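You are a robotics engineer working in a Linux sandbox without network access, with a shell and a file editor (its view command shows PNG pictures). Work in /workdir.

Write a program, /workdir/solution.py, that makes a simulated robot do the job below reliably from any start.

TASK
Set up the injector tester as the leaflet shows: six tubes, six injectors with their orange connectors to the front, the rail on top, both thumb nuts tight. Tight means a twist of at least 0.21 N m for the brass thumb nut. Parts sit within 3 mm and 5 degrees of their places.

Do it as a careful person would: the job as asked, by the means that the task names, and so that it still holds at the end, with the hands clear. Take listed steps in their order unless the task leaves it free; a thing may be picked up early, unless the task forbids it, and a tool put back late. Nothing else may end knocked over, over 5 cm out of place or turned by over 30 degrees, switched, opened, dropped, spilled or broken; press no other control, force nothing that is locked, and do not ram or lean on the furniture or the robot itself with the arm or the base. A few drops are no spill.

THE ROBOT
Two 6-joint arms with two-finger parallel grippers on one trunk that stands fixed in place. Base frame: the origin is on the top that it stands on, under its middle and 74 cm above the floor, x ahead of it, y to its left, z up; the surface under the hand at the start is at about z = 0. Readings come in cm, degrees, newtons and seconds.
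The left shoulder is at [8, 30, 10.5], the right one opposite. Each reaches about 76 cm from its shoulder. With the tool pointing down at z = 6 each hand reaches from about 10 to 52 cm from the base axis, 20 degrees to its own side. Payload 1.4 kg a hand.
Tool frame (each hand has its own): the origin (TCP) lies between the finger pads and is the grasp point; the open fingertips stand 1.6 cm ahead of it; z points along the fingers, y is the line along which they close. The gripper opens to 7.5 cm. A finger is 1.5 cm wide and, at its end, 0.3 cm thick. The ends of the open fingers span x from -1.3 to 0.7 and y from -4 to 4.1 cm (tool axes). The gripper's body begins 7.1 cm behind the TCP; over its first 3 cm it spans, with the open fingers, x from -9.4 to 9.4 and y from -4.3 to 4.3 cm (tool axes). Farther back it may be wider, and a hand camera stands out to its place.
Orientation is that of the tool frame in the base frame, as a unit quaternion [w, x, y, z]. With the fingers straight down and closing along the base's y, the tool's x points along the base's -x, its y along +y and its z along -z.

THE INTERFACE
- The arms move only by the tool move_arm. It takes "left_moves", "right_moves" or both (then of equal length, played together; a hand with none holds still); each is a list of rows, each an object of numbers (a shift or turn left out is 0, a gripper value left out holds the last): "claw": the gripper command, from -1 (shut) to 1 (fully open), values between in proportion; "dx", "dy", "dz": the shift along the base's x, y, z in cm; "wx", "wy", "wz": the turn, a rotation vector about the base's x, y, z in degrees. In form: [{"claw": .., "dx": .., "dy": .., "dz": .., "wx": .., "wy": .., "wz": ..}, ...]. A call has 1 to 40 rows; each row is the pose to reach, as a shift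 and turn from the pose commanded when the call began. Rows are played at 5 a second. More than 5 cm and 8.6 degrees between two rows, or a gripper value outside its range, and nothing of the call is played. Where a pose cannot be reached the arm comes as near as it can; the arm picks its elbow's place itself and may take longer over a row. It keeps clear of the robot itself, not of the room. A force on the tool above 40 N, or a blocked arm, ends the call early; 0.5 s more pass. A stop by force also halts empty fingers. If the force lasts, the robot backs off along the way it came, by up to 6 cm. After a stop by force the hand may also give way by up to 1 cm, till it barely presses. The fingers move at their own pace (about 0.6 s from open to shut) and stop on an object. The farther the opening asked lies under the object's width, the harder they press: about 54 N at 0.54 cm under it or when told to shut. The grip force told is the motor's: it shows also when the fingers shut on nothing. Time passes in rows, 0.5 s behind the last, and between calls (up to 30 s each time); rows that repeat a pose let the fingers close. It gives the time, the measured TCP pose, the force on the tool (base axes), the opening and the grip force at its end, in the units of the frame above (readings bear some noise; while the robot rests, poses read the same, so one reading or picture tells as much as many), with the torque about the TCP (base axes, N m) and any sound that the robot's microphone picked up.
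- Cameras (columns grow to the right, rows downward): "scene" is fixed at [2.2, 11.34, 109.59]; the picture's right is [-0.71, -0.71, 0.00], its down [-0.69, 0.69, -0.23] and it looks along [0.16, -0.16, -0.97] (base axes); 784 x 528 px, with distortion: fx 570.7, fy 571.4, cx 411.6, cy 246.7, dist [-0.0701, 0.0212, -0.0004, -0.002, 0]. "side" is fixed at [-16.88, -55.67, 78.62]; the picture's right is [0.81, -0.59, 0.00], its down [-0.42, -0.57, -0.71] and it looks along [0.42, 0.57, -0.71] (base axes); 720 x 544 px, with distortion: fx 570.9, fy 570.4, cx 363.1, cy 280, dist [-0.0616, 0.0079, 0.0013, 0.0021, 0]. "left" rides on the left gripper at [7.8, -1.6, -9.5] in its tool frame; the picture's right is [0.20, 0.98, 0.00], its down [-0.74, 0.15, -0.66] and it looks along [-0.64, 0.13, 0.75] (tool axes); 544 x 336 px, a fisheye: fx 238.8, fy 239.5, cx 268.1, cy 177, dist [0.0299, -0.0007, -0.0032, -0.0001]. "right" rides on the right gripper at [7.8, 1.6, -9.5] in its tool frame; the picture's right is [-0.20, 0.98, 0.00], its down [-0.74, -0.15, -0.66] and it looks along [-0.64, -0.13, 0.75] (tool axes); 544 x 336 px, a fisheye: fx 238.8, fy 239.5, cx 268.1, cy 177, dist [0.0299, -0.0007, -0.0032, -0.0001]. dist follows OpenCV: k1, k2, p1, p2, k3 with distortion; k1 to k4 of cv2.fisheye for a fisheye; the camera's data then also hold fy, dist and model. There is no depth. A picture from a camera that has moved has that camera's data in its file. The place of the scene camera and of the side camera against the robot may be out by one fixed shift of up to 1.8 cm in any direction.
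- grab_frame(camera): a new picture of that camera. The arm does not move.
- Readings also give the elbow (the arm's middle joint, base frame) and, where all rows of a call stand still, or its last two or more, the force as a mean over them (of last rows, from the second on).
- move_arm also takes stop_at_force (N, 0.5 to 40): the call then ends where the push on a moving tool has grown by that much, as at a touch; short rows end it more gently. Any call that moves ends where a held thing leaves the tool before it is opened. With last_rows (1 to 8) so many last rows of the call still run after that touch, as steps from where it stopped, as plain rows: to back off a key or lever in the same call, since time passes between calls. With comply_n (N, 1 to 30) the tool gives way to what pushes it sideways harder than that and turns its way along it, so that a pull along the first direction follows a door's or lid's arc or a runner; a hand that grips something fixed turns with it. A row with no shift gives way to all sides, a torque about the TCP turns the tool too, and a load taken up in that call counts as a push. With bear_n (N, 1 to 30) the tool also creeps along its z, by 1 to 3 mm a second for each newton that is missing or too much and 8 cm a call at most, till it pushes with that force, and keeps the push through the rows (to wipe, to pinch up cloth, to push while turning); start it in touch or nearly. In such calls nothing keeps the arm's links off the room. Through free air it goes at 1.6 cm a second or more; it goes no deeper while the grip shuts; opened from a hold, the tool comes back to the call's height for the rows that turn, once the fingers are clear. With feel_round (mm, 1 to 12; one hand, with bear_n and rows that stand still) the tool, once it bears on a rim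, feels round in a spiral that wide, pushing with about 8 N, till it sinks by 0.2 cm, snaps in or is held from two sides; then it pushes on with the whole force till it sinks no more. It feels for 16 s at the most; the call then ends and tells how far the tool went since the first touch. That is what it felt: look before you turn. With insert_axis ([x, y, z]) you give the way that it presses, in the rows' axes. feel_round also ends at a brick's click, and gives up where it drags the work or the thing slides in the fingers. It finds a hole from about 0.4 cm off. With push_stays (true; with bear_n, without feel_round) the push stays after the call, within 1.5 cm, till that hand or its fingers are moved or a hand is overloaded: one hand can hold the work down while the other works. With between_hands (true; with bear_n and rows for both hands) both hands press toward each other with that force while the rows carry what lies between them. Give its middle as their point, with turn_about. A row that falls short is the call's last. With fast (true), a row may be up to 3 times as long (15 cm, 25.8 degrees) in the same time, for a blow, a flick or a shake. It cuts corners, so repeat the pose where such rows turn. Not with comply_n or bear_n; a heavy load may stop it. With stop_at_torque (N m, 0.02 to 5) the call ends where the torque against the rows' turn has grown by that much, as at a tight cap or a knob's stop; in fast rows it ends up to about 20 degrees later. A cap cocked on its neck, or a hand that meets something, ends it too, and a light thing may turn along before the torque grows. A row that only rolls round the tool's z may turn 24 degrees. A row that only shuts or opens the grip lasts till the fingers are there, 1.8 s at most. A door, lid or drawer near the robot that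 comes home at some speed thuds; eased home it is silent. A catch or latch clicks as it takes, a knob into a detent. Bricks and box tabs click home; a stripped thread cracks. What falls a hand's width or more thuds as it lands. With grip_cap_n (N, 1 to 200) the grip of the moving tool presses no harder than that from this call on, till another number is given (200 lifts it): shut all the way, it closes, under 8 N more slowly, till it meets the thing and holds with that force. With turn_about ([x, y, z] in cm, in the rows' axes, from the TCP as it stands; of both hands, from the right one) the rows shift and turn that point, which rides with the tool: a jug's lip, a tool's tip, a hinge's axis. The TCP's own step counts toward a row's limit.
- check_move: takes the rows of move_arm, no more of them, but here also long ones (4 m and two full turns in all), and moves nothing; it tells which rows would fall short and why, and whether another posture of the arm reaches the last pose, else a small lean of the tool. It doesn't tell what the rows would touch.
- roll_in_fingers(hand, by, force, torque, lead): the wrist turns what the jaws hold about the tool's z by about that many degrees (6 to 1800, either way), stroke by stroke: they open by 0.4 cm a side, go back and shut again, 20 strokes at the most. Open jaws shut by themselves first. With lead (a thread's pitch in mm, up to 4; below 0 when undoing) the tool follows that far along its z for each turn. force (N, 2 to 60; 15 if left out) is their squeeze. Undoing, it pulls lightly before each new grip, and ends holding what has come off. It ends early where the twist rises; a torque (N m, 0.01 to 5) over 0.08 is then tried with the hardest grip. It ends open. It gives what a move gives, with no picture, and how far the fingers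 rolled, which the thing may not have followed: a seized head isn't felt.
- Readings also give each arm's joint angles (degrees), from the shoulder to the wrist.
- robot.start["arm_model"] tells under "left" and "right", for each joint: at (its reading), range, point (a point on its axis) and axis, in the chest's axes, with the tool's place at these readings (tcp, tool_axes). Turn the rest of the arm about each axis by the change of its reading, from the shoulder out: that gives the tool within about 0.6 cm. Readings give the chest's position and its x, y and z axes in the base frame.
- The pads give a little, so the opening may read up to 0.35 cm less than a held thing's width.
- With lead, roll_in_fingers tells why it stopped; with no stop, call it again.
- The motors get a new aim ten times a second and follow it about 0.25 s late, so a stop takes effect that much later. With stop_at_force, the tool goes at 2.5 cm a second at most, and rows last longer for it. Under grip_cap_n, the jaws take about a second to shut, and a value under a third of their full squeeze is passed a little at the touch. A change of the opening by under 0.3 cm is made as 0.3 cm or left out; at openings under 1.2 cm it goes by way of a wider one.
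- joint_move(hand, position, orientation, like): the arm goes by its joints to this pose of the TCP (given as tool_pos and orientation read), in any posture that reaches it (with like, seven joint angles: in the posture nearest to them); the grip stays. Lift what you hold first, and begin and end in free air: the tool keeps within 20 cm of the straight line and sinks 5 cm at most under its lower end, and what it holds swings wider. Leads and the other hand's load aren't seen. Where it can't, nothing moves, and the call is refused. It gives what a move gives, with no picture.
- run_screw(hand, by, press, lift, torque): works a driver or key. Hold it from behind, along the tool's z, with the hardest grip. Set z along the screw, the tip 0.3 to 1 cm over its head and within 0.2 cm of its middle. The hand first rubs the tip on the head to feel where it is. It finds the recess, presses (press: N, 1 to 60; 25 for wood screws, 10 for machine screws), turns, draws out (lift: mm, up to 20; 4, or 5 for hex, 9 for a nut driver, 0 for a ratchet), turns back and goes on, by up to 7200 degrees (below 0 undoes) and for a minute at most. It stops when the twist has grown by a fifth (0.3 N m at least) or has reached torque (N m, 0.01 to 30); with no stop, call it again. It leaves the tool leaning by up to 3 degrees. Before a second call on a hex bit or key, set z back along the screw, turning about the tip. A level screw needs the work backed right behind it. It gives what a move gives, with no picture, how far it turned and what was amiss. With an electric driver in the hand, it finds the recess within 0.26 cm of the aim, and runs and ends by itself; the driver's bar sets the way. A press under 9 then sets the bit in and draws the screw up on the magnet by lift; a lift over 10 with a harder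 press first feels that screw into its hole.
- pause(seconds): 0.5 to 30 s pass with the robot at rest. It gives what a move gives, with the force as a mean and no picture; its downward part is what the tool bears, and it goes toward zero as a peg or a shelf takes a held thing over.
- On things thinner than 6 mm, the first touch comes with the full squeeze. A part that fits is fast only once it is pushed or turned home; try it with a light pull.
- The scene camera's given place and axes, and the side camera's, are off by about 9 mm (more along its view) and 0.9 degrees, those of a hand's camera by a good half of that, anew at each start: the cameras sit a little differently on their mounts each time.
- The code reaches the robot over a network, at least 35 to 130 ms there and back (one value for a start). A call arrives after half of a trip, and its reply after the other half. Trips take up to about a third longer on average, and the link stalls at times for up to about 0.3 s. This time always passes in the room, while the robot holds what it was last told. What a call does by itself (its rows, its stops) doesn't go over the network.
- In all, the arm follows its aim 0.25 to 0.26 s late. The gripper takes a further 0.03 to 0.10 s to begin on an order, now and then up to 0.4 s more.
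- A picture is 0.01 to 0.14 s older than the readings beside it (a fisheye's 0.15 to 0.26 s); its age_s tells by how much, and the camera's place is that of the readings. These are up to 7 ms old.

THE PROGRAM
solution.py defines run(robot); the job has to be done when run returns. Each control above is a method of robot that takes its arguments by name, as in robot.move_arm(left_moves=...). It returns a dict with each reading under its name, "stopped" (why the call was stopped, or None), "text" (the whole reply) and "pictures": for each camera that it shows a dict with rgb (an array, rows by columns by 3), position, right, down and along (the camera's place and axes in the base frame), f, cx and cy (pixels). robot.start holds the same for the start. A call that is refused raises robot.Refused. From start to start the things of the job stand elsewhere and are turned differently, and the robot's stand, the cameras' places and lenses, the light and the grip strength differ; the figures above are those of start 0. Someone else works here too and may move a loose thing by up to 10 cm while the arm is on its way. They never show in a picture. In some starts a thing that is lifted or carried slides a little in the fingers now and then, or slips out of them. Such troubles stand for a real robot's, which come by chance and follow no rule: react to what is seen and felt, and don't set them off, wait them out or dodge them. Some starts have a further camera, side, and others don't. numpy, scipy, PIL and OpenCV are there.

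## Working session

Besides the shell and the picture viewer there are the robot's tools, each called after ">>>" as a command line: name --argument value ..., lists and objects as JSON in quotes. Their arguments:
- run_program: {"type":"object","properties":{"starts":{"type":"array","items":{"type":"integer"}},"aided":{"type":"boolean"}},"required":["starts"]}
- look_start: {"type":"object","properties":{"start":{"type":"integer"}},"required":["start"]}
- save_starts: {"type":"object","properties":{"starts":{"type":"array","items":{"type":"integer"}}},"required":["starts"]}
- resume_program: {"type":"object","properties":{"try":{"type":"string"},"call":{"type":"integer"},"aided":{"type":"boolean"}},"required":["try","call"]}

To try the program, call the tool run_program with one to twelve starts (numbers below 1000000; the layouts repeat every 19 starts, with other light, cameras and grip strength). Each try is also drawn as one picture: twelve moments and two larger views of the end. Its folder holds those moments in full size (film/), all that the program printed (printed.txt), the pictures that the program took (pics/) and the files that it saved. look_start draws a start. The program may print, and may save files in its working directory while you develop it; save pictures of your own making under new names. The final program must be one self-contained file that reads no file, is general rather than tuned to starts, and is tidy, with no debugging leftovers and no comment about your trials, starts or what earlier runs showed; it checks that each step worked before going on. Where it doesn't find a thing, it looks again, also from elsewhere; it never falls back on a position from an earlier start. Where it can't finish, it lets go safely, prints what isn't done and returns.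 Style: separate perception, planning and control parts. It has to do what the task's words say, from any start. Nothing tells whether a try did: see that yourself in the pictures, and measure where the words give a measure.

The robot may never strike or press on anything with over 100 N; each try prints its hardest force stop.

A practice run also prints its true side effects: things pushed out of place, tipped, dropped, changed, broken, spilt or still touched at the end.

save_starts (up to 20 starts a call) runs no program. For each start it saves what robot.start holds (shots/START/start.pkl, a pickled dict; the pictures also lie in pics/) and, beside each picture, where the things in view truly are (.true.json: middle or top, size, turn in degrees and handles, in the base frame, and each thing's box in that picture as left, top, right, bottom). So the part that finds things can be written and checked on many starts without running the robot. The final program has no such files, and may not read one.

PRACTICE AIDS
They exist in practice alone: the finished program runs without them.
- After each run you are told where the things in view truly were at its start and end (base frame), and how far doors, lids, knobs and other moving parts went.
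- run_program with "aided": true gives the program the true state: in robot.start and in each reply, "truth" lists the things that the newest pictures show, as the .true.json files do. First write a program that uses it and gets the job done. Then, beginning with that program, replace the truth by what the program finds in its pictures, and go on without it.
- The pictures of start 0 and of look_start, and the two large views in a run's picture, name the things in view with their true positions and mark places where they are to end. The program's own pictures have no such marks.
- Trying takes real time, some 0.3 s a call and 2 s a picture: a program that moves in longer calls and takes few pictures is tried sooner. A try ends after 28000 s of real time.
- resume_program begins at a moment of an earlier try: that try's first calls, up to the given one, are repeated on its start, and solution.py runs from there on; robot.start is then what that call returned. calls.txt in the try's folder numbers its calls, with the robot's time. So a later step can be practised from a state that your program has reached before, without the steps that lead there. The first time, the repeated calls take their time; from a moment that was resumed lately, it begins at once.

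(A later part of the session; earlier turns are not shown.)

```bash
cd /workdir/dev/src; cat 00_head.py 10_kin.py 20_solid.py 25_models.py 26_things.py
```

```text
"""Sets up the injector tester: six tubes, six injectors, the rail and two thumb nuts.

The file has four parts:
  geometry    rigid poses, the arms' kinematics and the shapes of the things
  perception  finding things in pictures, and calibrating the arms against the stand
  planning    choice of arm, grasp and free paths
  control     moving the arms, and the steps of the job with their checks

Lengths are in cm, forces in N, and angles in radians unless a name says otherwise.
A pose is a 4 x 4 matrix; a twist is a shift and a rotation vector in a pose's own axes.
"""
import functools
import itertools

import cv2
import numpy as np
from scipy.linalg import block_diag
from scipy.spatial.distance import cdist
from scipy.spatial.transform import Rotation

DEG = np.pi / 180
HANDS = ("left", "right")
SIDE = {"left": 1, "right": -1}
UP = np.array([0.0, 0.0, 1.0])


# ======================================================================================
# Geometry: poses
# ======================================================================================

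def rot_x(a):
    c, s = np.cos(a), np.sin(a)
    return np.array([[1, 0, 0], [0, c, -s], [0, s, c]])


def rot_y(a):
    c, s = np.cos(a), np.sin(a)
    return np.array([[c, 0, s], [0, 1, 0], [-s, 0, c]])


def rot_z(a):
    c, s = np.cos(a), np.sin(a)
    return np.array([[c, -s, 0], [s, c, 0], [0, 0, 1]])


def make_pose(position=(0, 0, 0), rotation=None):
    pose = np.eye(4)
    pose[:3, 3] = position
    if rotation is not None:
        pose[:3, :3] = rotation
    return pose


def inverse(pose):
    back = pose[:3, :3].T
    return make_pose(-back @ pose[:3, 3], back)


def transform(pose, points):
    return np.asarray(points, float) @ pose[:3, :3].T + pose[:3, 3]


def shifted(pose, shift):
    return make_pose(pose[:3, 3] + shift, pose[:3, :3])


def from_twist(twist):
    return make_pose(twist[:3], cv2.Rodrigues(np.array(twist[3:], float))[0])


def twist_between(start, end):
    step = inverse(start) @ end
    return np.r_[step[:3, 3], Rotation.from_matrix(step[:3, :3]).as_rotvec()]


def adjoint(pose):
    """Turns a twist in a pose's own axes into the same motion in the axes that the pose is given in."""
    turn = pose[:3, :3]
    return np.block([[turn, np.cross(pose[:3, 3], turn.T).T], [np.zeros((3, 3)), turn]])


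def unit(vectors):
    return vectors / (np.linalg.norm(vectors, axis=-1, keepdims=True) + 1e-12)


def wrap(angle):
    return (angle + np.pi) % (2 * np.pi) - np.pi


def yaw_of(pose):
    return np.arctan2(pose[1, 0] - pose[0, 1], pose[0, 0] + pose[1, 1])


def tilt_of(pose):
    return np.arccos(np.clip(pose[2, 2], -1, 1))


def spread(shift, turn_deg):
    """Covariance of a twist from standard deviations (one for all axes, or one for each)."""
    return np.diag(np.r_[np.ones(3) * shift, np.ones(3) * turn_deg * DEG] ** 2 + 1e-10)


# ======================================================================================
# Geometry: kinematics
# ======================================================================================

JOINT_RANGE = DEG * np.array([[-148, 173], [-88, 118], [26, 175], [-88, 88], [2, 178], [-118, 118]])
SHOULDER_OUT = 2.0
UPPER_ARM = 26.4
FOREARM = np.array([24.5, 0.0, 6.0])
WRIST_DROP = 7.4
WRIST_TO_TCP = np.array([4.4, 0.0, 16.63])
TOOL_DOWN = np.diag([-1.0, 1.0, -1.0])


def arm_base(hand):
    return np.array([6.0, 30.0 * SIDE[hand], 10.5])


def arm_chain(hand, joints):
    """Points on the six joint axes, the axes, and the tool's pose."""
    side = SIDE[hand]
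    turn = rot_z(-side * joints[0])
    across = turn[:, 1]
    shoulder = arm_base(hand) + SHOULDER_OUT * turn[:, 0]
    turn = turn @ rot_y(joints[1])
    elbow = shoulder + UPPER_ARM * turn[:, 2]
    turn = turn @ rot_y(joints[2] - np.pi / 2)
    knuckle = elbow + turn @ FOREARM
    turn = turn @ rot_y(joints[3] - np.pi / 2)
    wrist = knuckle - WRIST_DROP * turn[:, 2]
    swing = side * turn[:, 0]
    turn = turn @ rot_x(side * (joints[4] - np.pi / 2)) @ rot_z(side * joints[5])
    points = np.array([arm_base(hand), shoulder, elbow, knuckle, wrist, wrist])
    axes = np.array([-side * UP, across, across, across, swing, side * turn[:, 2]])
    turn = turn @ TOOL_DOWN
    return points, axes, make_pose(wrist + turn @ WRIST_TO_TCP, turn)


def solve_joints(hand, tool):
    """Joint angles of the ideal arm for a tool pose, or None if it is out of reach."""
    side = SIDE[hand]
    wrist = transform(tool, -WRIST_TO_TCP) - arm_base(hand)
    heading = np.arctan2(wrist[1], wrist[0])
    m = rot_z(-heading) @ tool[:3, :3] @ TOOL_DOWN
    swing = np.arcsin(np.clip(-m[1, 2], -1, 1))
    pitch = np.arctan2(m[0, 2], m[2, 2])
    roll = np.arctan2(m[1, 0], m[1, 1])
    out = np.hypot(wrist[0], wrist[1]) - SHOULDER_OUT + WRIST_DROP * np.sin(pitch)
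    up = wrist[2] + WRIST_DROP * np.cos(pitch)
    span, fore = np.hypot(out, up), np.hypot(FOREARM[0], FOREARM[2])
    if not 5 < span < UPPER_ARM + fore:
        return None
    lift = np.arctan2(out, up) - np.arccos((UPPER_ARM**2 + span**2 - fore**2) / (2 * UPPER_ARM * span))
    bend = (np.arccos((span**2 - UPPER_ARM**2 - fore**2) / (2 * UPPER_ARM * fore))
            + np.arctan2(FOREARM[2], FOREARM[0]))
    return np.array([-side * heading, lift, bend, pitch - lift - bend + np.pi,
                     np.pi / 2 + side * swing, side * roll])


def joint_slack(joints):
    """Degrees that the joints have left; below 0 if one is past its end or there are no such joints."""
    if joints is None:
        return -90.0
    return min((joints - JOINT_RANGE[:, 0]).min(), (JOINT_RANGE[:, 1] - joints).min()) / DEG


def camera_mount(hand):
    """Design pose of a hand's camera in its tool frame."""
    side = SIDE[hand]
    along = unit(np.array([-0.643, 0.133 * side, 0.7545]))
    right = unit(np.array([0.202 * side, 0.979, 0.0]))
    down = unit(np.cross(along, right))
    return make_pose([7.785, -1.614 * side, -9.505], np.c_[np.cross(down, along), down, along])


# ======================================================================================
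# Geometry: shapes
# ======================================================================================

# Seen at less than this sine, a face of this paint mirrors its surroundings and shows no outline.
GLARE = {"red": 0.2}


class Solid:
    """A convex solid lofted between two polygons. With a paint, its outline can be sought."""

    def __init__(self, lower, upper, paint=None, step=0.3):
        lower, upper = np.array(lower, float), np.array(upper, float)
        self.corners = np.vstack([lower, upper])
        self.centre = self.corners.mean(0)
        self.radius = np.linalg.norm(self.corners - self.centre, axis=1).max()
        self.paint, self.glare = paint, GLARE.get(paint, 0.0)
        n = len(lower)
        lower_next, upper_next = np.roll(lower, -1, 0), np.roll(upper, -1, 0)
        normals = unit(np.vstack([np.cross(upper_next - lower, upper - lower_next),
                                  np.cross(lower, lower_next).sum(0),
                                  np.cross(upper, upper_next).sum(0)]))
        middles = np.vstack([(lower + upper + lower_next + upper_next) / 4, lower.mean(0), upper.mean(0)])
        self.normals = normals * np.sign(np.sum(normals * (middles - self.centre), 1))[:, None]
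        self.offsets = np.sum(self.normals * middles, 1)
        points, tangents, faces = [], [], []
        for i in range(n):
            for a, b, other in ((lower[i], lower_next[i], n), (upper[i], upper_next[i], n + 1),
                                (lower[i], upper[i], (i - 1) % n)):
                count = max(1, round(np.linalg.norm(b - a) / step))
                points += [a + (b - a) * (k + 0.5) / count for k in range(count)]
                tangents += [unit(b - a)] * count
                faces += [(i, other)] * count
        self.points, self.tangents, self.faces = np.array(points), np.array(tangents), np.array(faces)

    def outline(self, eye):
        """Points of the silhouette seen from eye, its directions, and directions that lead outside."""
        heights = (self.normals @ eye - self.offsets)[self.faces]
        rim = (heights.min(1) <= 0) & (heights.max(1) > self.glare * np.linalg.norm(self.points - eye, axis=1))
        points, tangents = self.points[rim], self.tangents[rim]
        outward = unit(np.cross(tangents, points - eye))
        return points, tangents, outward * np.sign(np.sum(outward * (points - self.centre), 1))[:, None]

    def hides(self, eye, points, margin):
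        """Which points the solid, grown by margin, hides from eye."""
        rays = points - eye
        along = np.clip(rays @ (self.centre - eye) / np.sum(rays * rays, 1), 0, 1)
        hidden = np.linalg.norm(eye + along[:, None] * rays - self.centre, axis=1) < self.radius + margin
        if hidden.any():
            room = self.offsets + margin - self.normals @ eye
            rate = rays[hidden] @ self.normals.T + 1e-12
            cut = room / rate
            hidden[hidden] = np.where(rate < 0, cut, 0).max(1) < np.where(rate > 0, cut, 1).min(1, initial=1)
        return hidden

    def distance(self, points):
        """About how far points lie outside the solid."""
        return (points @ self.normals.T - self.offsets).max(1)


class Ring:
    """The rim of a hole in a face that looks along +z; its far side shows lower by depth."""

    def __init__(self, centre, radius, paint, depth=0.0, count=24):
        angles = np.arange(count) * 2 * np.pi / count
        self.outward = np.c_[np.cos(angles), np.sin(angles), np.zeros(count)]
        self.points = centre + radius * self.outward
        self.points = np.vstack([self.points, self.points - depth * UP])
        self.outward = np.vstack([self.outward, self.outward])
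        self.paint = paint

    def outline(self, eye):
        to_eye = unit(eye - self.points)
        near = np.sum(to_eye * self.outward, 1) > 0
        seen = (to_eye[:, 2] > 0.2) & (near == (np.arange(len(near)) < len(near) // 2))
        return self.points[seen], np.cross(UP, self.outward[seen]), self.outward[seen]


class Band(Ring):
    """A painted band round a shaft."""

    def __init__(self, radius, z0, z1, paint):
        super().__init__(z1 * UP, radius, paint, z1 - z0, 28)

    def outline(self, eye):
        seen = np.sum(unit(eye - self.points) * self.outward, 1) > 0.25
        seen &= np.linalg.norm(eye - self.points, axis=1) < 30
        across = np.outer(np.repeat([1, -1], len(seen) // 2), UP)
        return self.points[seen], np.cross(UP, self.outward[seen]), across[seen]


class Graduation(Ring):
    """A thin dark line round a glass, which shows only from near and from the side."""

    def __init__(self, height, radius):
        super().__init__(height * UP, radius, "line", count=20)

    def outline(self, eye):
        to_eye = eye - self.points
        seen = (np.linalg.norm(to_eye, axis=1) < 24) & (np.abs(np.sum(unit(to_eye) * self.outward, 1)) > 0.3)
        seen[len(seen) // 2:] &= np.sum(to_eye * self.outward, 1)[len(seen) // 2:] > 0
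        return self.points[seen], np.cross(UP, self.outward[seen]), self.outward[seen]


def rectangle(x0, x1, y0, y1, z):
    return np.array([[x0, y0, z], [x1, y0, z], [x1, y1, z], [x0, y1, z]], float)


def block(half_x, half_y, z0, z1, paint=None, step=0.5):
    return Solid(rectangle(-half_x, half_x, -half_y, half_y, z0),
                 rectangle(-half_x, half_x, -half_y, half_y, z1), paint, step)


def drum(radius, z0, z1, paint=None, y=0.0, top_radius=None, sides=24, step=0.25):
    angles = np.arange(sides) * 2 * np.pi / sides
    circle = 1.004 * np.c_[np.cos(angles), np.sin(angles), np.zeros(sides)]
    return Solid(radius * circle + [0, y, z0], (top_radius or radius) * circle + [0, y, z1], paint, step)


@functools.lru_cache(maxsize=None)
def surface_points(shape):
    """Points spread over a shape's surface, more densely on small solids and on edges."""
    clouds = []
    for solid in shape:
        if isinstance(solid, Solid):
            spacing = np.clip(solid.radius / 9, 0.9, 2.5)
            low, high = solid.corners.min(0), solid.corners.max(0)
            grid = np.stack(np.meshgrid(*[np.linspace(a, b, int((b - a) / spacing) + 2)
                                          for a, b in zip(low, high)]), -1).reshape(-1, 3)
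            heights = grid @ solid.normals.T - solid.offsets
            grid -= heights.max(1)[:, None] * solid.normals[heights.argmax(1)]
            clouds += [solid.corners, solid.points,
                       grid[(np.abs(heights.max(1)) < 0.6 * spacing) & (solid.distance(grid) < 0.02)]]
    points = np.vstack(clouds)
    return points[np.unique(np.floor(points / 0.8), axis=0, return_index=True)[1]]


class Body:
    """A shape (a tuple of solids and rings) at a pose, with the covariance of that pose."""

    def __init__(self, shape, pose, cov=None):
        self.shape, self.pose, self.cov = shape, pose, cov

    @property
    def position(self):
        return self.pose[:3, 3]

    @property
    def solids(self):
        return [piece for piece in self.shape if isinstance(piece, Solid)]

    @property
    def surface(self):
        return transform(self.pose, surface_points(self.shape))

    def distance(self, points):
        local = transform(inverse(self.pose), points)
        return np.min([solid.distance(local) for solid in self.solids], axis=0)


FINGER_SECTIONS = np.array([
    [[-0.52, 0.01, 1.58], [0.59, 0.01, 1.59], [0.63, 0.28, 1.60], [-0.45, 0.28, 1.60]],
    [[-2.44, 0.05, -0.63], [0.71, 0.04, -0.83], [0.67, 0.75, -1.17], [-2.80, 0.71, -1.00]],
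    [[-6.53, 0.35, -5.17], [0.55, 0.33, -5.25], [0.65, 2.53, -5.38], [-6.50, 2.54, -5.20]]])


@functools.lru_cache(maxsize=None)
def gripper_shape(hand, width):
    """The fingers at an opening, their slide and the gripper's body, in the tool frame."""
    side, half, shape = SIDE[hand], width / 2, []
    for way, root in ((side, -6.87), (-side, -6.15)):
        sections = np.array([*FINGER_SECTIONS, FINGER_SECTIONS[2] * [1, 1, 0] + [0, 0, root]])
        sections = (sections + [0, half, 0]) * [1, way, 1]
        shape += [Solid(a, b, "black", 0.2) for a, b in zip(sections, sections[1:])]
    slide = [rectangle(-1, 0.75, side * (half - 3.54), side * (half + 1), z) for z in (-6.39, -7.2)]
    housing = [rectangle(-9.4, 0.75, -max(half + 2, 4.6), max(half + 2, 4.6), z) for z in (-6.8, -11)]
    return (*shape, Solid(*slide, "black"), Solid(*housing))


def row_of_balls(start, end, radius, count):
    return np.c_[np.linspace(start, end, count), np.full(count, radius)]


HAND_BALLS = {hand: np.vstack([row_of_balls([-4.4, 0, -11], [-4.4, 0, -19], 3.8, 4),
                               row_of_balls([0, 0, -14.5], [7, -1.5 * SIDE[hand], -13], 1.8, 4),
                               [8.5, -1.75 * SIDE[hand], -10.6, 2.3]]) for hand in HANDS}
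# The mast and the arms' feet, with the room that the robot keeps round them.
TRUNK_BALLS = np.vstack([[0, 0, 2, 8], row_of_balls([0, 0, 7], [-12, 0, 50], 4, 12),
                         *[row_of_balls([5, y - 8, 3], [5, y + 8, 3], 6.3, 5) for y in (30, -30)],
                         *[row_of_balls([6, y, 3], [6, y, 8], 7, 2) for y in (30, -30)]])


def arm_balls(hand, joints, tool):
    """Balls (x, y, z, radius) that cover an arm: those of its foot and upper arm, and those beyond."""
    (base, shoulder, elbow, knuckle, wrist, _), axes, _ = arm_chain(hand, joints)
    motor = wrist + 6.5 * SIDE[hand] * axes[4]
    on_hand = HAND_BALLS[hand]
    return (np.vstack([row_of_balls(base * [1, 1, 0], base, 4.5, 4), row_of_balls(shoulder, elbow, 4.2, 9)]),
            np.vstack([row_of_balls((elbow + knuckle) / 2, knuckle, 4.0, 4), row_of_balls(knuckle, motor, 4.3, 3),
                       np.c_[transform(tool, on_hand[:, :3]), on_hand[:, 3]]]))


# The stand's frame lies under its middle on the bench; x points to its back, y along it to the left.
HOLE_Y = 4.6 * (2.5 - np.arange(6))
STUD_Y = (15.2, -15.2)
FLOOR_Z = 2.0
PLATE_Z = 6.7
STUD_TOP = 20.5

STAND = (block(4.99, 19.5, 0.05, 0.37, "slate"), block(3.89, 16.93, 0.41, 1.98, "blue"),
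         block(2.7, 17.02, 2.63, 2.66, "steel"), block(2.71, 17.0, PLATE_Z - 0.03, PLATE_Z, "steel"),
         *[drum(0.38, PLATE_Z, STUD_TOP, "any", y, sides=12, step=0.25) for y in STUD_Y],
         *[Ring([0, y, z], 1.57, "any", 0.18) for y in HOLE_Y for z in (2.63, 6.66)])


# A part's frame lies in the middle of its foot, and is turned like the stand's once it is in place.
def connector():
    slant = make_pose([0, 0, 3.574], rot_y(0.378 - np.pi / 2))
    half = np.array([[0.546, -0.61], [0.546, 0.61], [0.417, 0.74], [-0.417, 0.74]])
    faces = [np.c_[np.vstack([half, -half]), np.full(8, z)] for z in (0.5, 2.414)]
    return Solid(*[transform(slant, face) for face in faces], "orange", 0.2)


TUBE = (drum(1.49, 0, 8.2, "glass"), drum(1.5, 8.2, 10, "white"), Ring([0, 0, 9.96], 0.725, "any", 0.06),
        *[Graduation(z, 1.5) for z in np.arange(1.22, 8, 1.56)])
INJECTOR = (drum(0.49, 0, 0.22, "any", top_radius=0.69), drum(0.69, 0.22, 1.6, "any"), Band(0.7, 0.59, 0.82, "green"),
            drum(0.93, 1.6, 3.2, "any"), drum(0.94, 3.2, 4.79, "black"),
            drum(0.94, 4.79, 5.39, "black", top_radius=0.54), drum(0.54, 5.39, 5.9, "black"),
            drum(0.69, 5.9, 6.59, "black"), drum(0.69, 6.59, 6.8, "black", top_radius=0.52), connector())
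RAIL = (block(1.27, 16.74, 0.03, 2.54, "red", 0.35), drum(0.7, 2.54, 3.1), drum(0.55, 3.1, 3.6, "brass", sides=12),
        drum(0.57, 3.6, 4.1, "brass", top_radius=0.3, sides=12),
        *[Ring([0, y, 2.54], 0.42, "shade", count=16) for y in STUD_Y])
NUT = (drum(0.89, 0, 0.88, "brass"), drum(1.39, 0.88, 1.75, "brass"), drum(1.39, 1.75, 1.9, "brass", top_radius=1.22),
       Ring([0, 0, 1.87], 0.4, "shade", count=12))
HOLDER = (block(5.75, 7.5, 0, 2.2, "white"),)
LEAFLET = (Solid(rectangle(0, 0.4, -21, 21, 0), rectangle(15.1, 15.5, -21, 21, 26.5), "white", 1.0),
           Solid(rectangle(1, 19.3, -12, 12, 0), rectangle(12, 12.4, -12, 12, 20), None, 2.0))
```

```bash
cd /workdir/dev/src; cat 30_picture.py 40_fit.py 50_calib.py
```

```text
# ======================================================================================
# Perception: pictures
# ======================================================================================

WOOD = np.array([0.72, 0.61, 0.47], np.float32)


def ramp(value, zero, one):
    return np.clip((value - zero) / (one - zero), 0, 1)


def likeness(colours, paint):
    """How much colours (balanced on the bench's wood) look like a paint, from 0 to 1."""
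    r, g, b = colours[..., 0], colours[..., 1], colours[..., 2]
    light = (r + g + b) / 3
    warm = (r - b) / (r + b + 0.04)
    ruddy = (r - g) / (r + g + 0.04)
    if paint == "black":
        return ramp(light, 0.45, 0.27) * ramp(warm, 0.42, 0.25)
    if paint == "slate":
        return ramp(warm, 0.16, 0.05)
    if paint == "blue":
        return ramp(warm, -0.07, -0.2)
    if paint == "green":
        return ramp(ruddy, -0.02, -0.12) * ramp(g - b, 0, 0.05)
    if paint == "steel":
        return ramp(np.abs(warm - 0.03), 0.15, 0.08) * ramp(light, 0.22, 0.35)
    if paint == "white":
        return ramp(np.abs(warm - 0.02), 0.16, 0.08) * ramp(light, 0.35, 0.55)
    if paint == "glass":
        return ramp(warm, 0.195, 0.14) * ramp(light, 0.2, 0.3)
    if paint == "red":
        return ramp(ruddy, 0.2, 0.42)
    if paint == "orange":
        return ramp(ruddy, 0.13, 0.22) * ramp(ruddy, 0.58, 0.46) * ramp(warm, 0.3, 0.48)
    if paint == "brass":
        return ramp((g - b) / (g + b + 0.04), 0.2, 0.38) * ramp(ruddy, 0.36, 0.26)
    raise ValueError(paint)


class Picture:
    """One camera picture with its lens model."""

    def __init__(self, data):
        axes = np.array([data["right"], data["down"], data["along"]], float).T
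        self.pose = make_pose(data["position"], Rotation.from_matrix(axes).as_matrix())
        self.focal = np.array([data["f"], data.get("fy", data["f"])], float)
        self.middle = np.array([data["cx"], data["cy"]], float)
        self.dist = np.array(data.get("dist", np.zeros(5)), float)
        self.fisheye = data.get("model") == "fisheye"
        self.raw = cv2.GaussianBlur(np.asarray(data["rgb"], np.float32) / 255, (0, 0), 0.6)
        self.colours = self.raw
        self.open = np.ones(self.raw.shape[:2], np.uint8)

    def project(self, points):
        """Pixels of points that are given in the camera's frame."""
        k = self.dist
        if self.fisheye:
            r = np.hypot(points[..., 0], points[..., 1]) + 1e-9
            t = np.arctan2(r, points[..., 2])
            s = np.minimum(t * t, 2.0)
            flat = points[..., :2] * (t * (1 + s * (k[0] + s * (k[1] + s * (k[2] + s * k[3])))) / r)[..., None]
        else:
            depth = np.maximum(points[..., 2], 1e-3)
            x, y = points[..., 0] / depth, points[..., 1] / depth
            s = x * x + y * y
            scale = 1 + s * (k[0] + s * (k[1] + s * k[4]))
            flat = np.stack([x * scale + 2 * k[2] * x * y + k[3] * (s + 2 * x * x),
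                             y * scale + k[2] * (s + 2 * y * y) + 2 * k[3] * x * y], -1)
        return flat * self.focal + self.middle

    def pixels(self, points):
        """Pixels of points that are given in the base frame."""
        return self.project(transform(inverse(self.pose), points))

    def shows(self, pixels, border=4):
        rows, columns = self.raw.shape[:2]
        inside = np.all((pixels > border) & (pixels < np.array([columns, rows]) - 1 - border), -1)
        if self.fisheye:
            inside &= np.linalg.norm(pixels - [columns / 2, rows / 2], axis=-1) < columns / 2 - 6 - border
        cells = np.clip(pixels, 0, [columns - 1, rows - 1]).astype(int)
        return inside & (self.open[cells[..., 1], cells[..., 0]] > 0)

    def cover(self, balls):
        """Leave out the part of the picture that some balls (x, y, z, radius) hide."""
        for ball, local in zip(balls, transform(inverse(self.pose), balls[:, :3])):
            if local[2] > max(ball[3], 0.4 * np.hypot(local[0], local[1])):
                radius = ball[3] * self.focal[0] / (np.linalg.norm(local) if self.fisheye else local[2])
                cv2.circle(self.open, self.project(local).astype(int).tolist(), int(radius), 0, -1)

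    def sample(self, pixels, image=None):
        """Colours at a two-dimensional array of pixels."""
        pixels = pixels.astype(np.float32)
        return cv2.remap(self.colours if image is None else image, pixels[..., 0], pixels[..., 1],
                         cv2.INTER_LINEAR, borderMode=cv2.BORDER_REPLICATE)

    def balance(self, middle_y, fallback=None):
        """Scale the colours so that the bench has the colour WOOD. Returns the gains."""
        x, y = np.meshgrid(np.arange(8, 58, 1.0), middle_y + np.arange(-48, 48, 1.0))
        pixels = self.pixels(np.stack([x, y, 0 * x], -1))
        seen = self.sample(pixels, self.raw)[self.shows(pixels)]
        r, g, b = seen.T
        wood = seen[(r > 1.15 * b) & (r < 2.1 * b) & (r < 1.4 * g) & (g > 1.08 * b) & (g > 0.27)]
        gains = WOOD / np.median(wood, 0) if len(wood) > 150 else fallback
        if gains is not None:
            self.colours = self.raw * np.float32(gains)
        return gains


# ======================================================================================
# Perception: fitting shapes to their outlines in a picture
# ======================================================================================

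# The bench's ledge is red and the leaflet white too, so against these any edge counts a little.
ALSO_BEHIND = {"white": "glass", "red": "red"}


def dip(inner, middle, outer):
    """By what share the middle colours are darker than those on both sides."""
    inner, middle, outer = inner.sum(-1), middle.sum(-1), outer.sum(-1)
    return np.maximum(0, 1 - middle / ((inner + outer) / 2 - np.abs(inner - outer) / 4 + 0.02))


class Outline:
    """The visible outline of some bodies in a picture, and how it moves with a frame that carries them."""

    def __init__(self, picture, bodies, screens, frame):
        eye = picture.pose[:3, 3]
        chunks, paints, owners = [np.zeros((0, 9))], [], []
        for index, body in enumerate(bodies):
            local_eye = transform(inverse(body.pose), eye)
            for piece in body.shape:
                if piece.paint is None:
                    continue
                points, tangents, outward = piece.outline(local_eye)
                keep = np.ones(len(points), bool)
                before = points + (0.06 if isinstance(piece, Solid) else 1.0) * unit(local_eye - points)
                beyond = local_eye + 3 * (points + 0.05 * outward - local_eye)
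                for solid in body.solids:
                    if solid is not piece and solid.paint != "glass" and keep.any():
                        tested = beyond if solid.paint == piece.paint else before
                        keep[keep] = ~solid.hides(local_eye, tested[keep], -0.01)
                turn = body.pose[:3, :3].T
                chunks.append(np.c_[transform(body.pose, points), tangents @ turn, outward @ turn][keep])
                paints += [piece.paint] * keep.sum()
                owners += [index] * keep.sum()
        table, paints, owners = np.vstack(chunks), np.array(paints, str), np.array(owners, int)
        keep = picture.shows(picture.pixels(table[:, :3]))
        for index, body in enumerate(list(bodies) + list(screens)):
            back = inverse(body.pose)
            tested = np.flatnonzero(keep & (owners != index))
            local_eye, local = transform(back, eye), transform(back, table[tested, :3])
            local += 0.3 * unit(local_eye - local)
            for solid in body.solids:
                keep[tested[solid.hides(local_eye, local, 0.1)]] = False
        self.share = keep.sum() / max(1, len(keep))
        points, tangents, outward = table[keep, :3], table[keep, 3:6], table[keep, 6:]
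        self.picture, self.paints, self.owners, self.points = picture, paints[keep], owners[keep], points
        self.pixels = picture.pixels(points)
        slopes = np.stack([picture.pixels(points + 1e-3 * axis) - self.pixels for axis in np.eye(3)], -1) / 1e-3
        normals = unit(np.einsum("nij,nj->ni", slopes, tangents))[:, ::-1] * [1, -1]
        self.normals = normals * np.sign(np.einsum("ni,nij,nj->n", normals, slopes, outward))[:, None]
        slopes = slopes @ frame[:3, :3]
        levers = transform(inverse(frame), points)
        self.motion = np.concatenate([slopes, np.cross(levers[:, None, :], slopes)], -1)

    def __len__(self):
        return len(self.pixels)

    def _contrast(self, inner, middle, outer):
        """How well the colours across the outline (a row for each point) suit its paints."""
        change = np.linalg.norm(inner - outer, axis=-1)
        score = ramp(change, 0.02, 0.2)
        for paint in set(self.paints):
            rows = self.paints == paint
            if paint == "any":
                score[rows] *= 0.5
            elif paint == "glass":
                score[rows] = 0.5 * ramp(change[rows], 0.015, 0.1)
            elif paint == "line":
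                score[rows] = 0.6 * ramp(dip(inner[rows], middle[rows], outer[rows]), 0.01, 0.15)
            elif paint == "shade":
                score[rows] = ramp(inner[rows].sum(-1) / (outer[rows].sum(-1) + 0.02), 0.95, 0.6)
            else:
                least = 0.3 * likeness(inner[rows], ALSO_BEHIND[paint]) if paint in ALSO_BEHIND else 0
                score[rows] = np.sqrt(score[rows]) * np.maximum(
                    likeness(inner[rows], paint) - likeness(outer[rows], paint), least)
        return score

    def scores(self, twists, depth):
        """Mean contrast of the outline when the frame moves by each of the twists."""
        pixels = self.pixels[:, None] + (self.motion @ twists.T).transpose(0, 2, 1)
        across = depth * self.normals[:, None]
        return self._contrast(*[self.picture.sample(pixels + k * across) for k in (-1, 0, 1)]).mean(0)

    def edges(self, reach):
        """For each point: how many pixels outward the edge lies, and how clear it is."""
        steps = np.arange(-reach - 2.5, reach + 2.6, 0.5)
        lines = self.pixels[:, None] + steps[:, None] * self.normals[:, None]
        along = self.normals[:, None, ::-1] * [1, -1]
        colours = sum(self.picture.sample(lines + k * along) for k in (-1, 0, 1)) / 3
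        slope = np.where((self.paints == "line")[:, None], dip(colours[:, 1:-7], colours[:, 4:-4], colours[:, 7:-1]),
                         np.linalg.norm(colours[:, 5:-3] - colours[:, 3:-5], axis=-1))
        before, peak, after = slope[:, :-2], slope[:, 1:-1], slope[:, 2:]
        clear = self._contrast(colours[:, 1:-9], colours[:, 5:-5], colours[:, 9:-1])
        clear *= (peak >= before) & (peak > after)
        steps = steps[5:-5]
        best = np.arange(len(self)), np.argmax(clear * np.sqrt(peak) * np.exp(-(steps / reach) ** 2), 1)
        fine = 0.25 * (after[best] - before[best]) / (2 * peak[best] - before[best] - after[best] + 1e-9)
        return steps[best[1]] + np.clip(fine, -0.5, 0.5), clear[best]

    def search(self, cov, rounds=4, count=700):
        """The twist within cov that lays the outline best on the picture."""
        random = np.random.default_rng(0)
        mean, root, precision = np.zeros(6), 1.3 * np.linalg.cholesky(cov), np.linalg.inv(cov)
        for _ in range(rounds):
            twists = mean + random.normal(size=(count, 6)) @ root.T
            twists[0] = mean
            blur = np.median(np.linalg.norm(self.motion @ root, axis=(1, 2)))
            scores = self.scores(twists, np.clip(0.3 * blur, 2, 5))
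            scores *= np.exp(-0.01 * np.sum(twists @ precision * twists, 1))
            best = twists[np.argsort(-scores)[:count // 25]]
            mean = best[0]
            root = np.linalg.cholesky(np.cov(best.T) + 0.03 * root @ root.T)
        return mean


class Match:
    """The result of a fit: the frame's pose and what the picture told about it.

    count points of the outline, a share of all, lie open to the camera; quality is how many of these lie on edges.
    """

    def __init__(self, pose, precision, information, quality, outline):
        self.pose, self.information, self.quality = pose, information, quality
        self.cov = np.linalg.inv(precision + information)
        self.count, self.share = len(outline), outline.share


EDGE_NOISE = 1.5


def fit_outline(picture, bodies, screens, frame, cov, search=True):
    """Move a frame, and the bodies with it, within cov until their outlines lie on the picture's edges."""
    precision = np.linalg.inv(cov)
    twist = np.zeros(6)

    def outline_at(twist):
        moved = frame @ from_twist(twist)
        carry = moved @ inverse(frame)
        return Outline(picture, [Body(b.shape, carry @ b.pose) for b in bodies], screens, moved)

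    outline = outline_at(twist)
    if search and len(outline) >= 8:
        twist = outline.search(cov)
    for reach in (5, 3, 2):
        outline = outline_at(twist)
        if len(outline) < 8:
            return Match(frame, precision, np.zeros((6, 6)), 0.0, outline)
        offsets, clear = outline.edges(reach)
        rates = np.einsum("ni,nij->nj", outline.normals, outline.motion)
        step = np.zeros(6)
        for width in reach * np.array([0.8, 0.5, 0.35, 0.35]):
            weights = clear / (1 + ((offsets - rates @ step) / width) ** 2) / EDGE_NOISE**2
            information = rates.T * weights @ rates
            step = np.linalg.solve(information + precision, rates.T @ (weights * offsets) - precision @ twist)
        twist = twist_between(np.eye(4), from_twist(twist) @ from_twist(step))
    quality = np.mean((np.abs(offsets - rates @ step) < 1.2) & (clear > 0.15))
    return Match(frame @ from_twist(twist), precision, information, quality, outline)


# ======================================================================================
# Perception: calibration of the arms against the stand
# ======================================================================================

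def gravity_torques(points, axes, tool):
    """About how hard the arm's own weight turns each joint, in N m."""
    centres = np.vstack([(points[1:4] + points[2:5]) / 2, transform(tool, [[-4.4, 0, -14], [-4, 0, -8.5]])])
    weights = -0.0981 * np.array([1.3, 1.0, 0.5, 0.4, 0.7])
    levers = centres[None] - points[:, None]
    moments = (levers[..., 1] * axes[:, None, 0] - levers[..., 0] * axes[:, None, 1]) * weights
    return np.triu(moments, -1).sum(1)


class Calibration:
    """Where the stand is, and where each tool truly is for given joint readings.

    The unknowns are the stand's x, y and yaw and, for each arm, the joints' offsets, their
    sag under load, a small twist of the tool and a shift of the whole arm. Every sighting
    of the stand refines them.
    """

    SAG = DEG * np.array([0, 0.055, 0.13, 0.27, 0.62, 0])
    HOME = DEG * np.array([0, 25, 71, 84, 90, 0])
    TOOL_NOISE = spread(0.06, 0.17)

    def __init__(self):
        self.restart(np.eye(4))

    def restart(self, stand):
        arm_mean = np.r_[np.zeros(6), self.SAG, -0.07, 0, -0.09, np.zeros(6)]
        self.prior = np.r_[stand[:2, 3], yaw_of(stand), arm_mean, arm_mean]
        self.cov = block_diag(np.diag([2, 2, 2 * DEG]) ** 2, *[self._arm_cov(hand) for hand in HANDS])
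        self.values, self.precision = self.prior.copy(), np.linalg.inv(self.cov)
        self.sightings = []

    def _arm_cov(self, hand):
        """At home the fingertips are read nearly right, so the arm's shift makes up for its offsets there."""
        root = np.diag(np.r_[DEG * np.array([1, 1, 1.5, 3, 2.5, 3]), 0.35 * self.SAG + 1e-5,
                             0.06, 0.06, 0.1, 0.25 * DEG, 0.25 * DEG, 1e-5, 0.5, 0.5, 0.5])
        points, axes, tool = arm_chain(hand, self.HOME)
        root[18:] -= np.cross(axes, tool[:3, 3] - points).T @ root[:6]
        return root @ root.T

    @property
    def stand(self):
        return make_pose([self.values[0], self.values[1], 0], rot_z(self.values[2]))

    @staticmethod
    def _columns(hand):
        first = 3 + 21 * HANDS.index(hand)
        return slice(first, first + 21)

    def _errors(self, hand):
        values = self.values[self._columns(hand)]
        return values[:6], values[6:12], values[12:18], values[18:]

    def _chain(self, hand, joints, torques=None):
        offsets, sag, twist, shift = self._errors(hand)
        if torques is None:
            torques = gravity_torques(*arm_chain(hand, joints))
        points, axes, tool = arm_chain(hand, joints + offsets + sag * torques)
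        return points + shift, axes, shifted(tool @ from_twist(twist), shift)

    def tool(self, hand, joints):
        """The tool's true pose at these joint readings."""
        return self._chain(hand, joints)[2]

    def joints(self, hand, tool):
        """The joint readings at which the tool truly has this pose, or None."""
        offsets, sag, twist, shift = self._errors(hand)
        true = solve_joints(hand, shifted(tool, -shift) @ inverse(from_twist(twist)))
        if true is None:
            return None
        return true - offsets - sag * gravity_torques(*arm_chain(hand, true - offsets))

    def _linearised(self, hand, joints, torques):
        """The tool's pose in the stand's frame, and its twist for each unknown."""
        points, axes, tool = self._chain(hand, joints, torques)
        by_joint = np.c_[np.cross(axes, tool[:3, 3] - points) @ tool[:3, :3], axes @ tool[:3, :3]].T
        rates = np.zeros((6, len(self.values)))
        rates[:, :3] = -adjoint(inverse(tool) @ self.stand)[:, [0, 1, 5]]
        rates[:, self._columns(hand)] = np.c_[by_joint, by_joint * torques, np.eye(6), np.eye(6, 3) @ tool[:3, :3].T]
        return inverse(self.stand) @ tool, rates

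    def uncertainty(self, hand, joints):
        """Covariance of the tool's twist against the stand."""
        rates = self._linearised(hand, joints, gravity_torques(*arm_chain(hand, joints)))[1]
        return rates @ self.cov @ rates.T + self.TOOL_NOISE

    def add(self, hand, joints, tool_in_stand, information):
        """Take in where a picture showed the tool in the stand's frame."""
        weight = np.linalg.inv(np.linalg.inv(information + 1e-3 * np.eye(6)) + self.TOOL_NOISE)
        self.sightings = [old for old in self.sightings if old[0] != hand or np.abs(old[1] - joints).max() > 4 * DEG]
        self.sightings.append((hand, joints, gravity_torques(*arm_chain(hand, joints)), tool_in_stand, weight))
        for robust in (False, True, True):
            normal, pull = self.precision.copy(), self.precision @ (self.prior - self.values)
            for hand, joints, torques, seen, weight in self.sightings:
                expected, rates = self._linearised(hand, joints, torques)
                miss = twist_between(expected, seen)
                weight = weight / (1 + robust * (miss @ weight @ miss) / 15)
                normal += rates.T @ weight @ rates
                pull += rates.T @ weight @ miss
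            self.cov = np.linalg.inv(normal)
            self.values = self.values + self.cov @ pull
```

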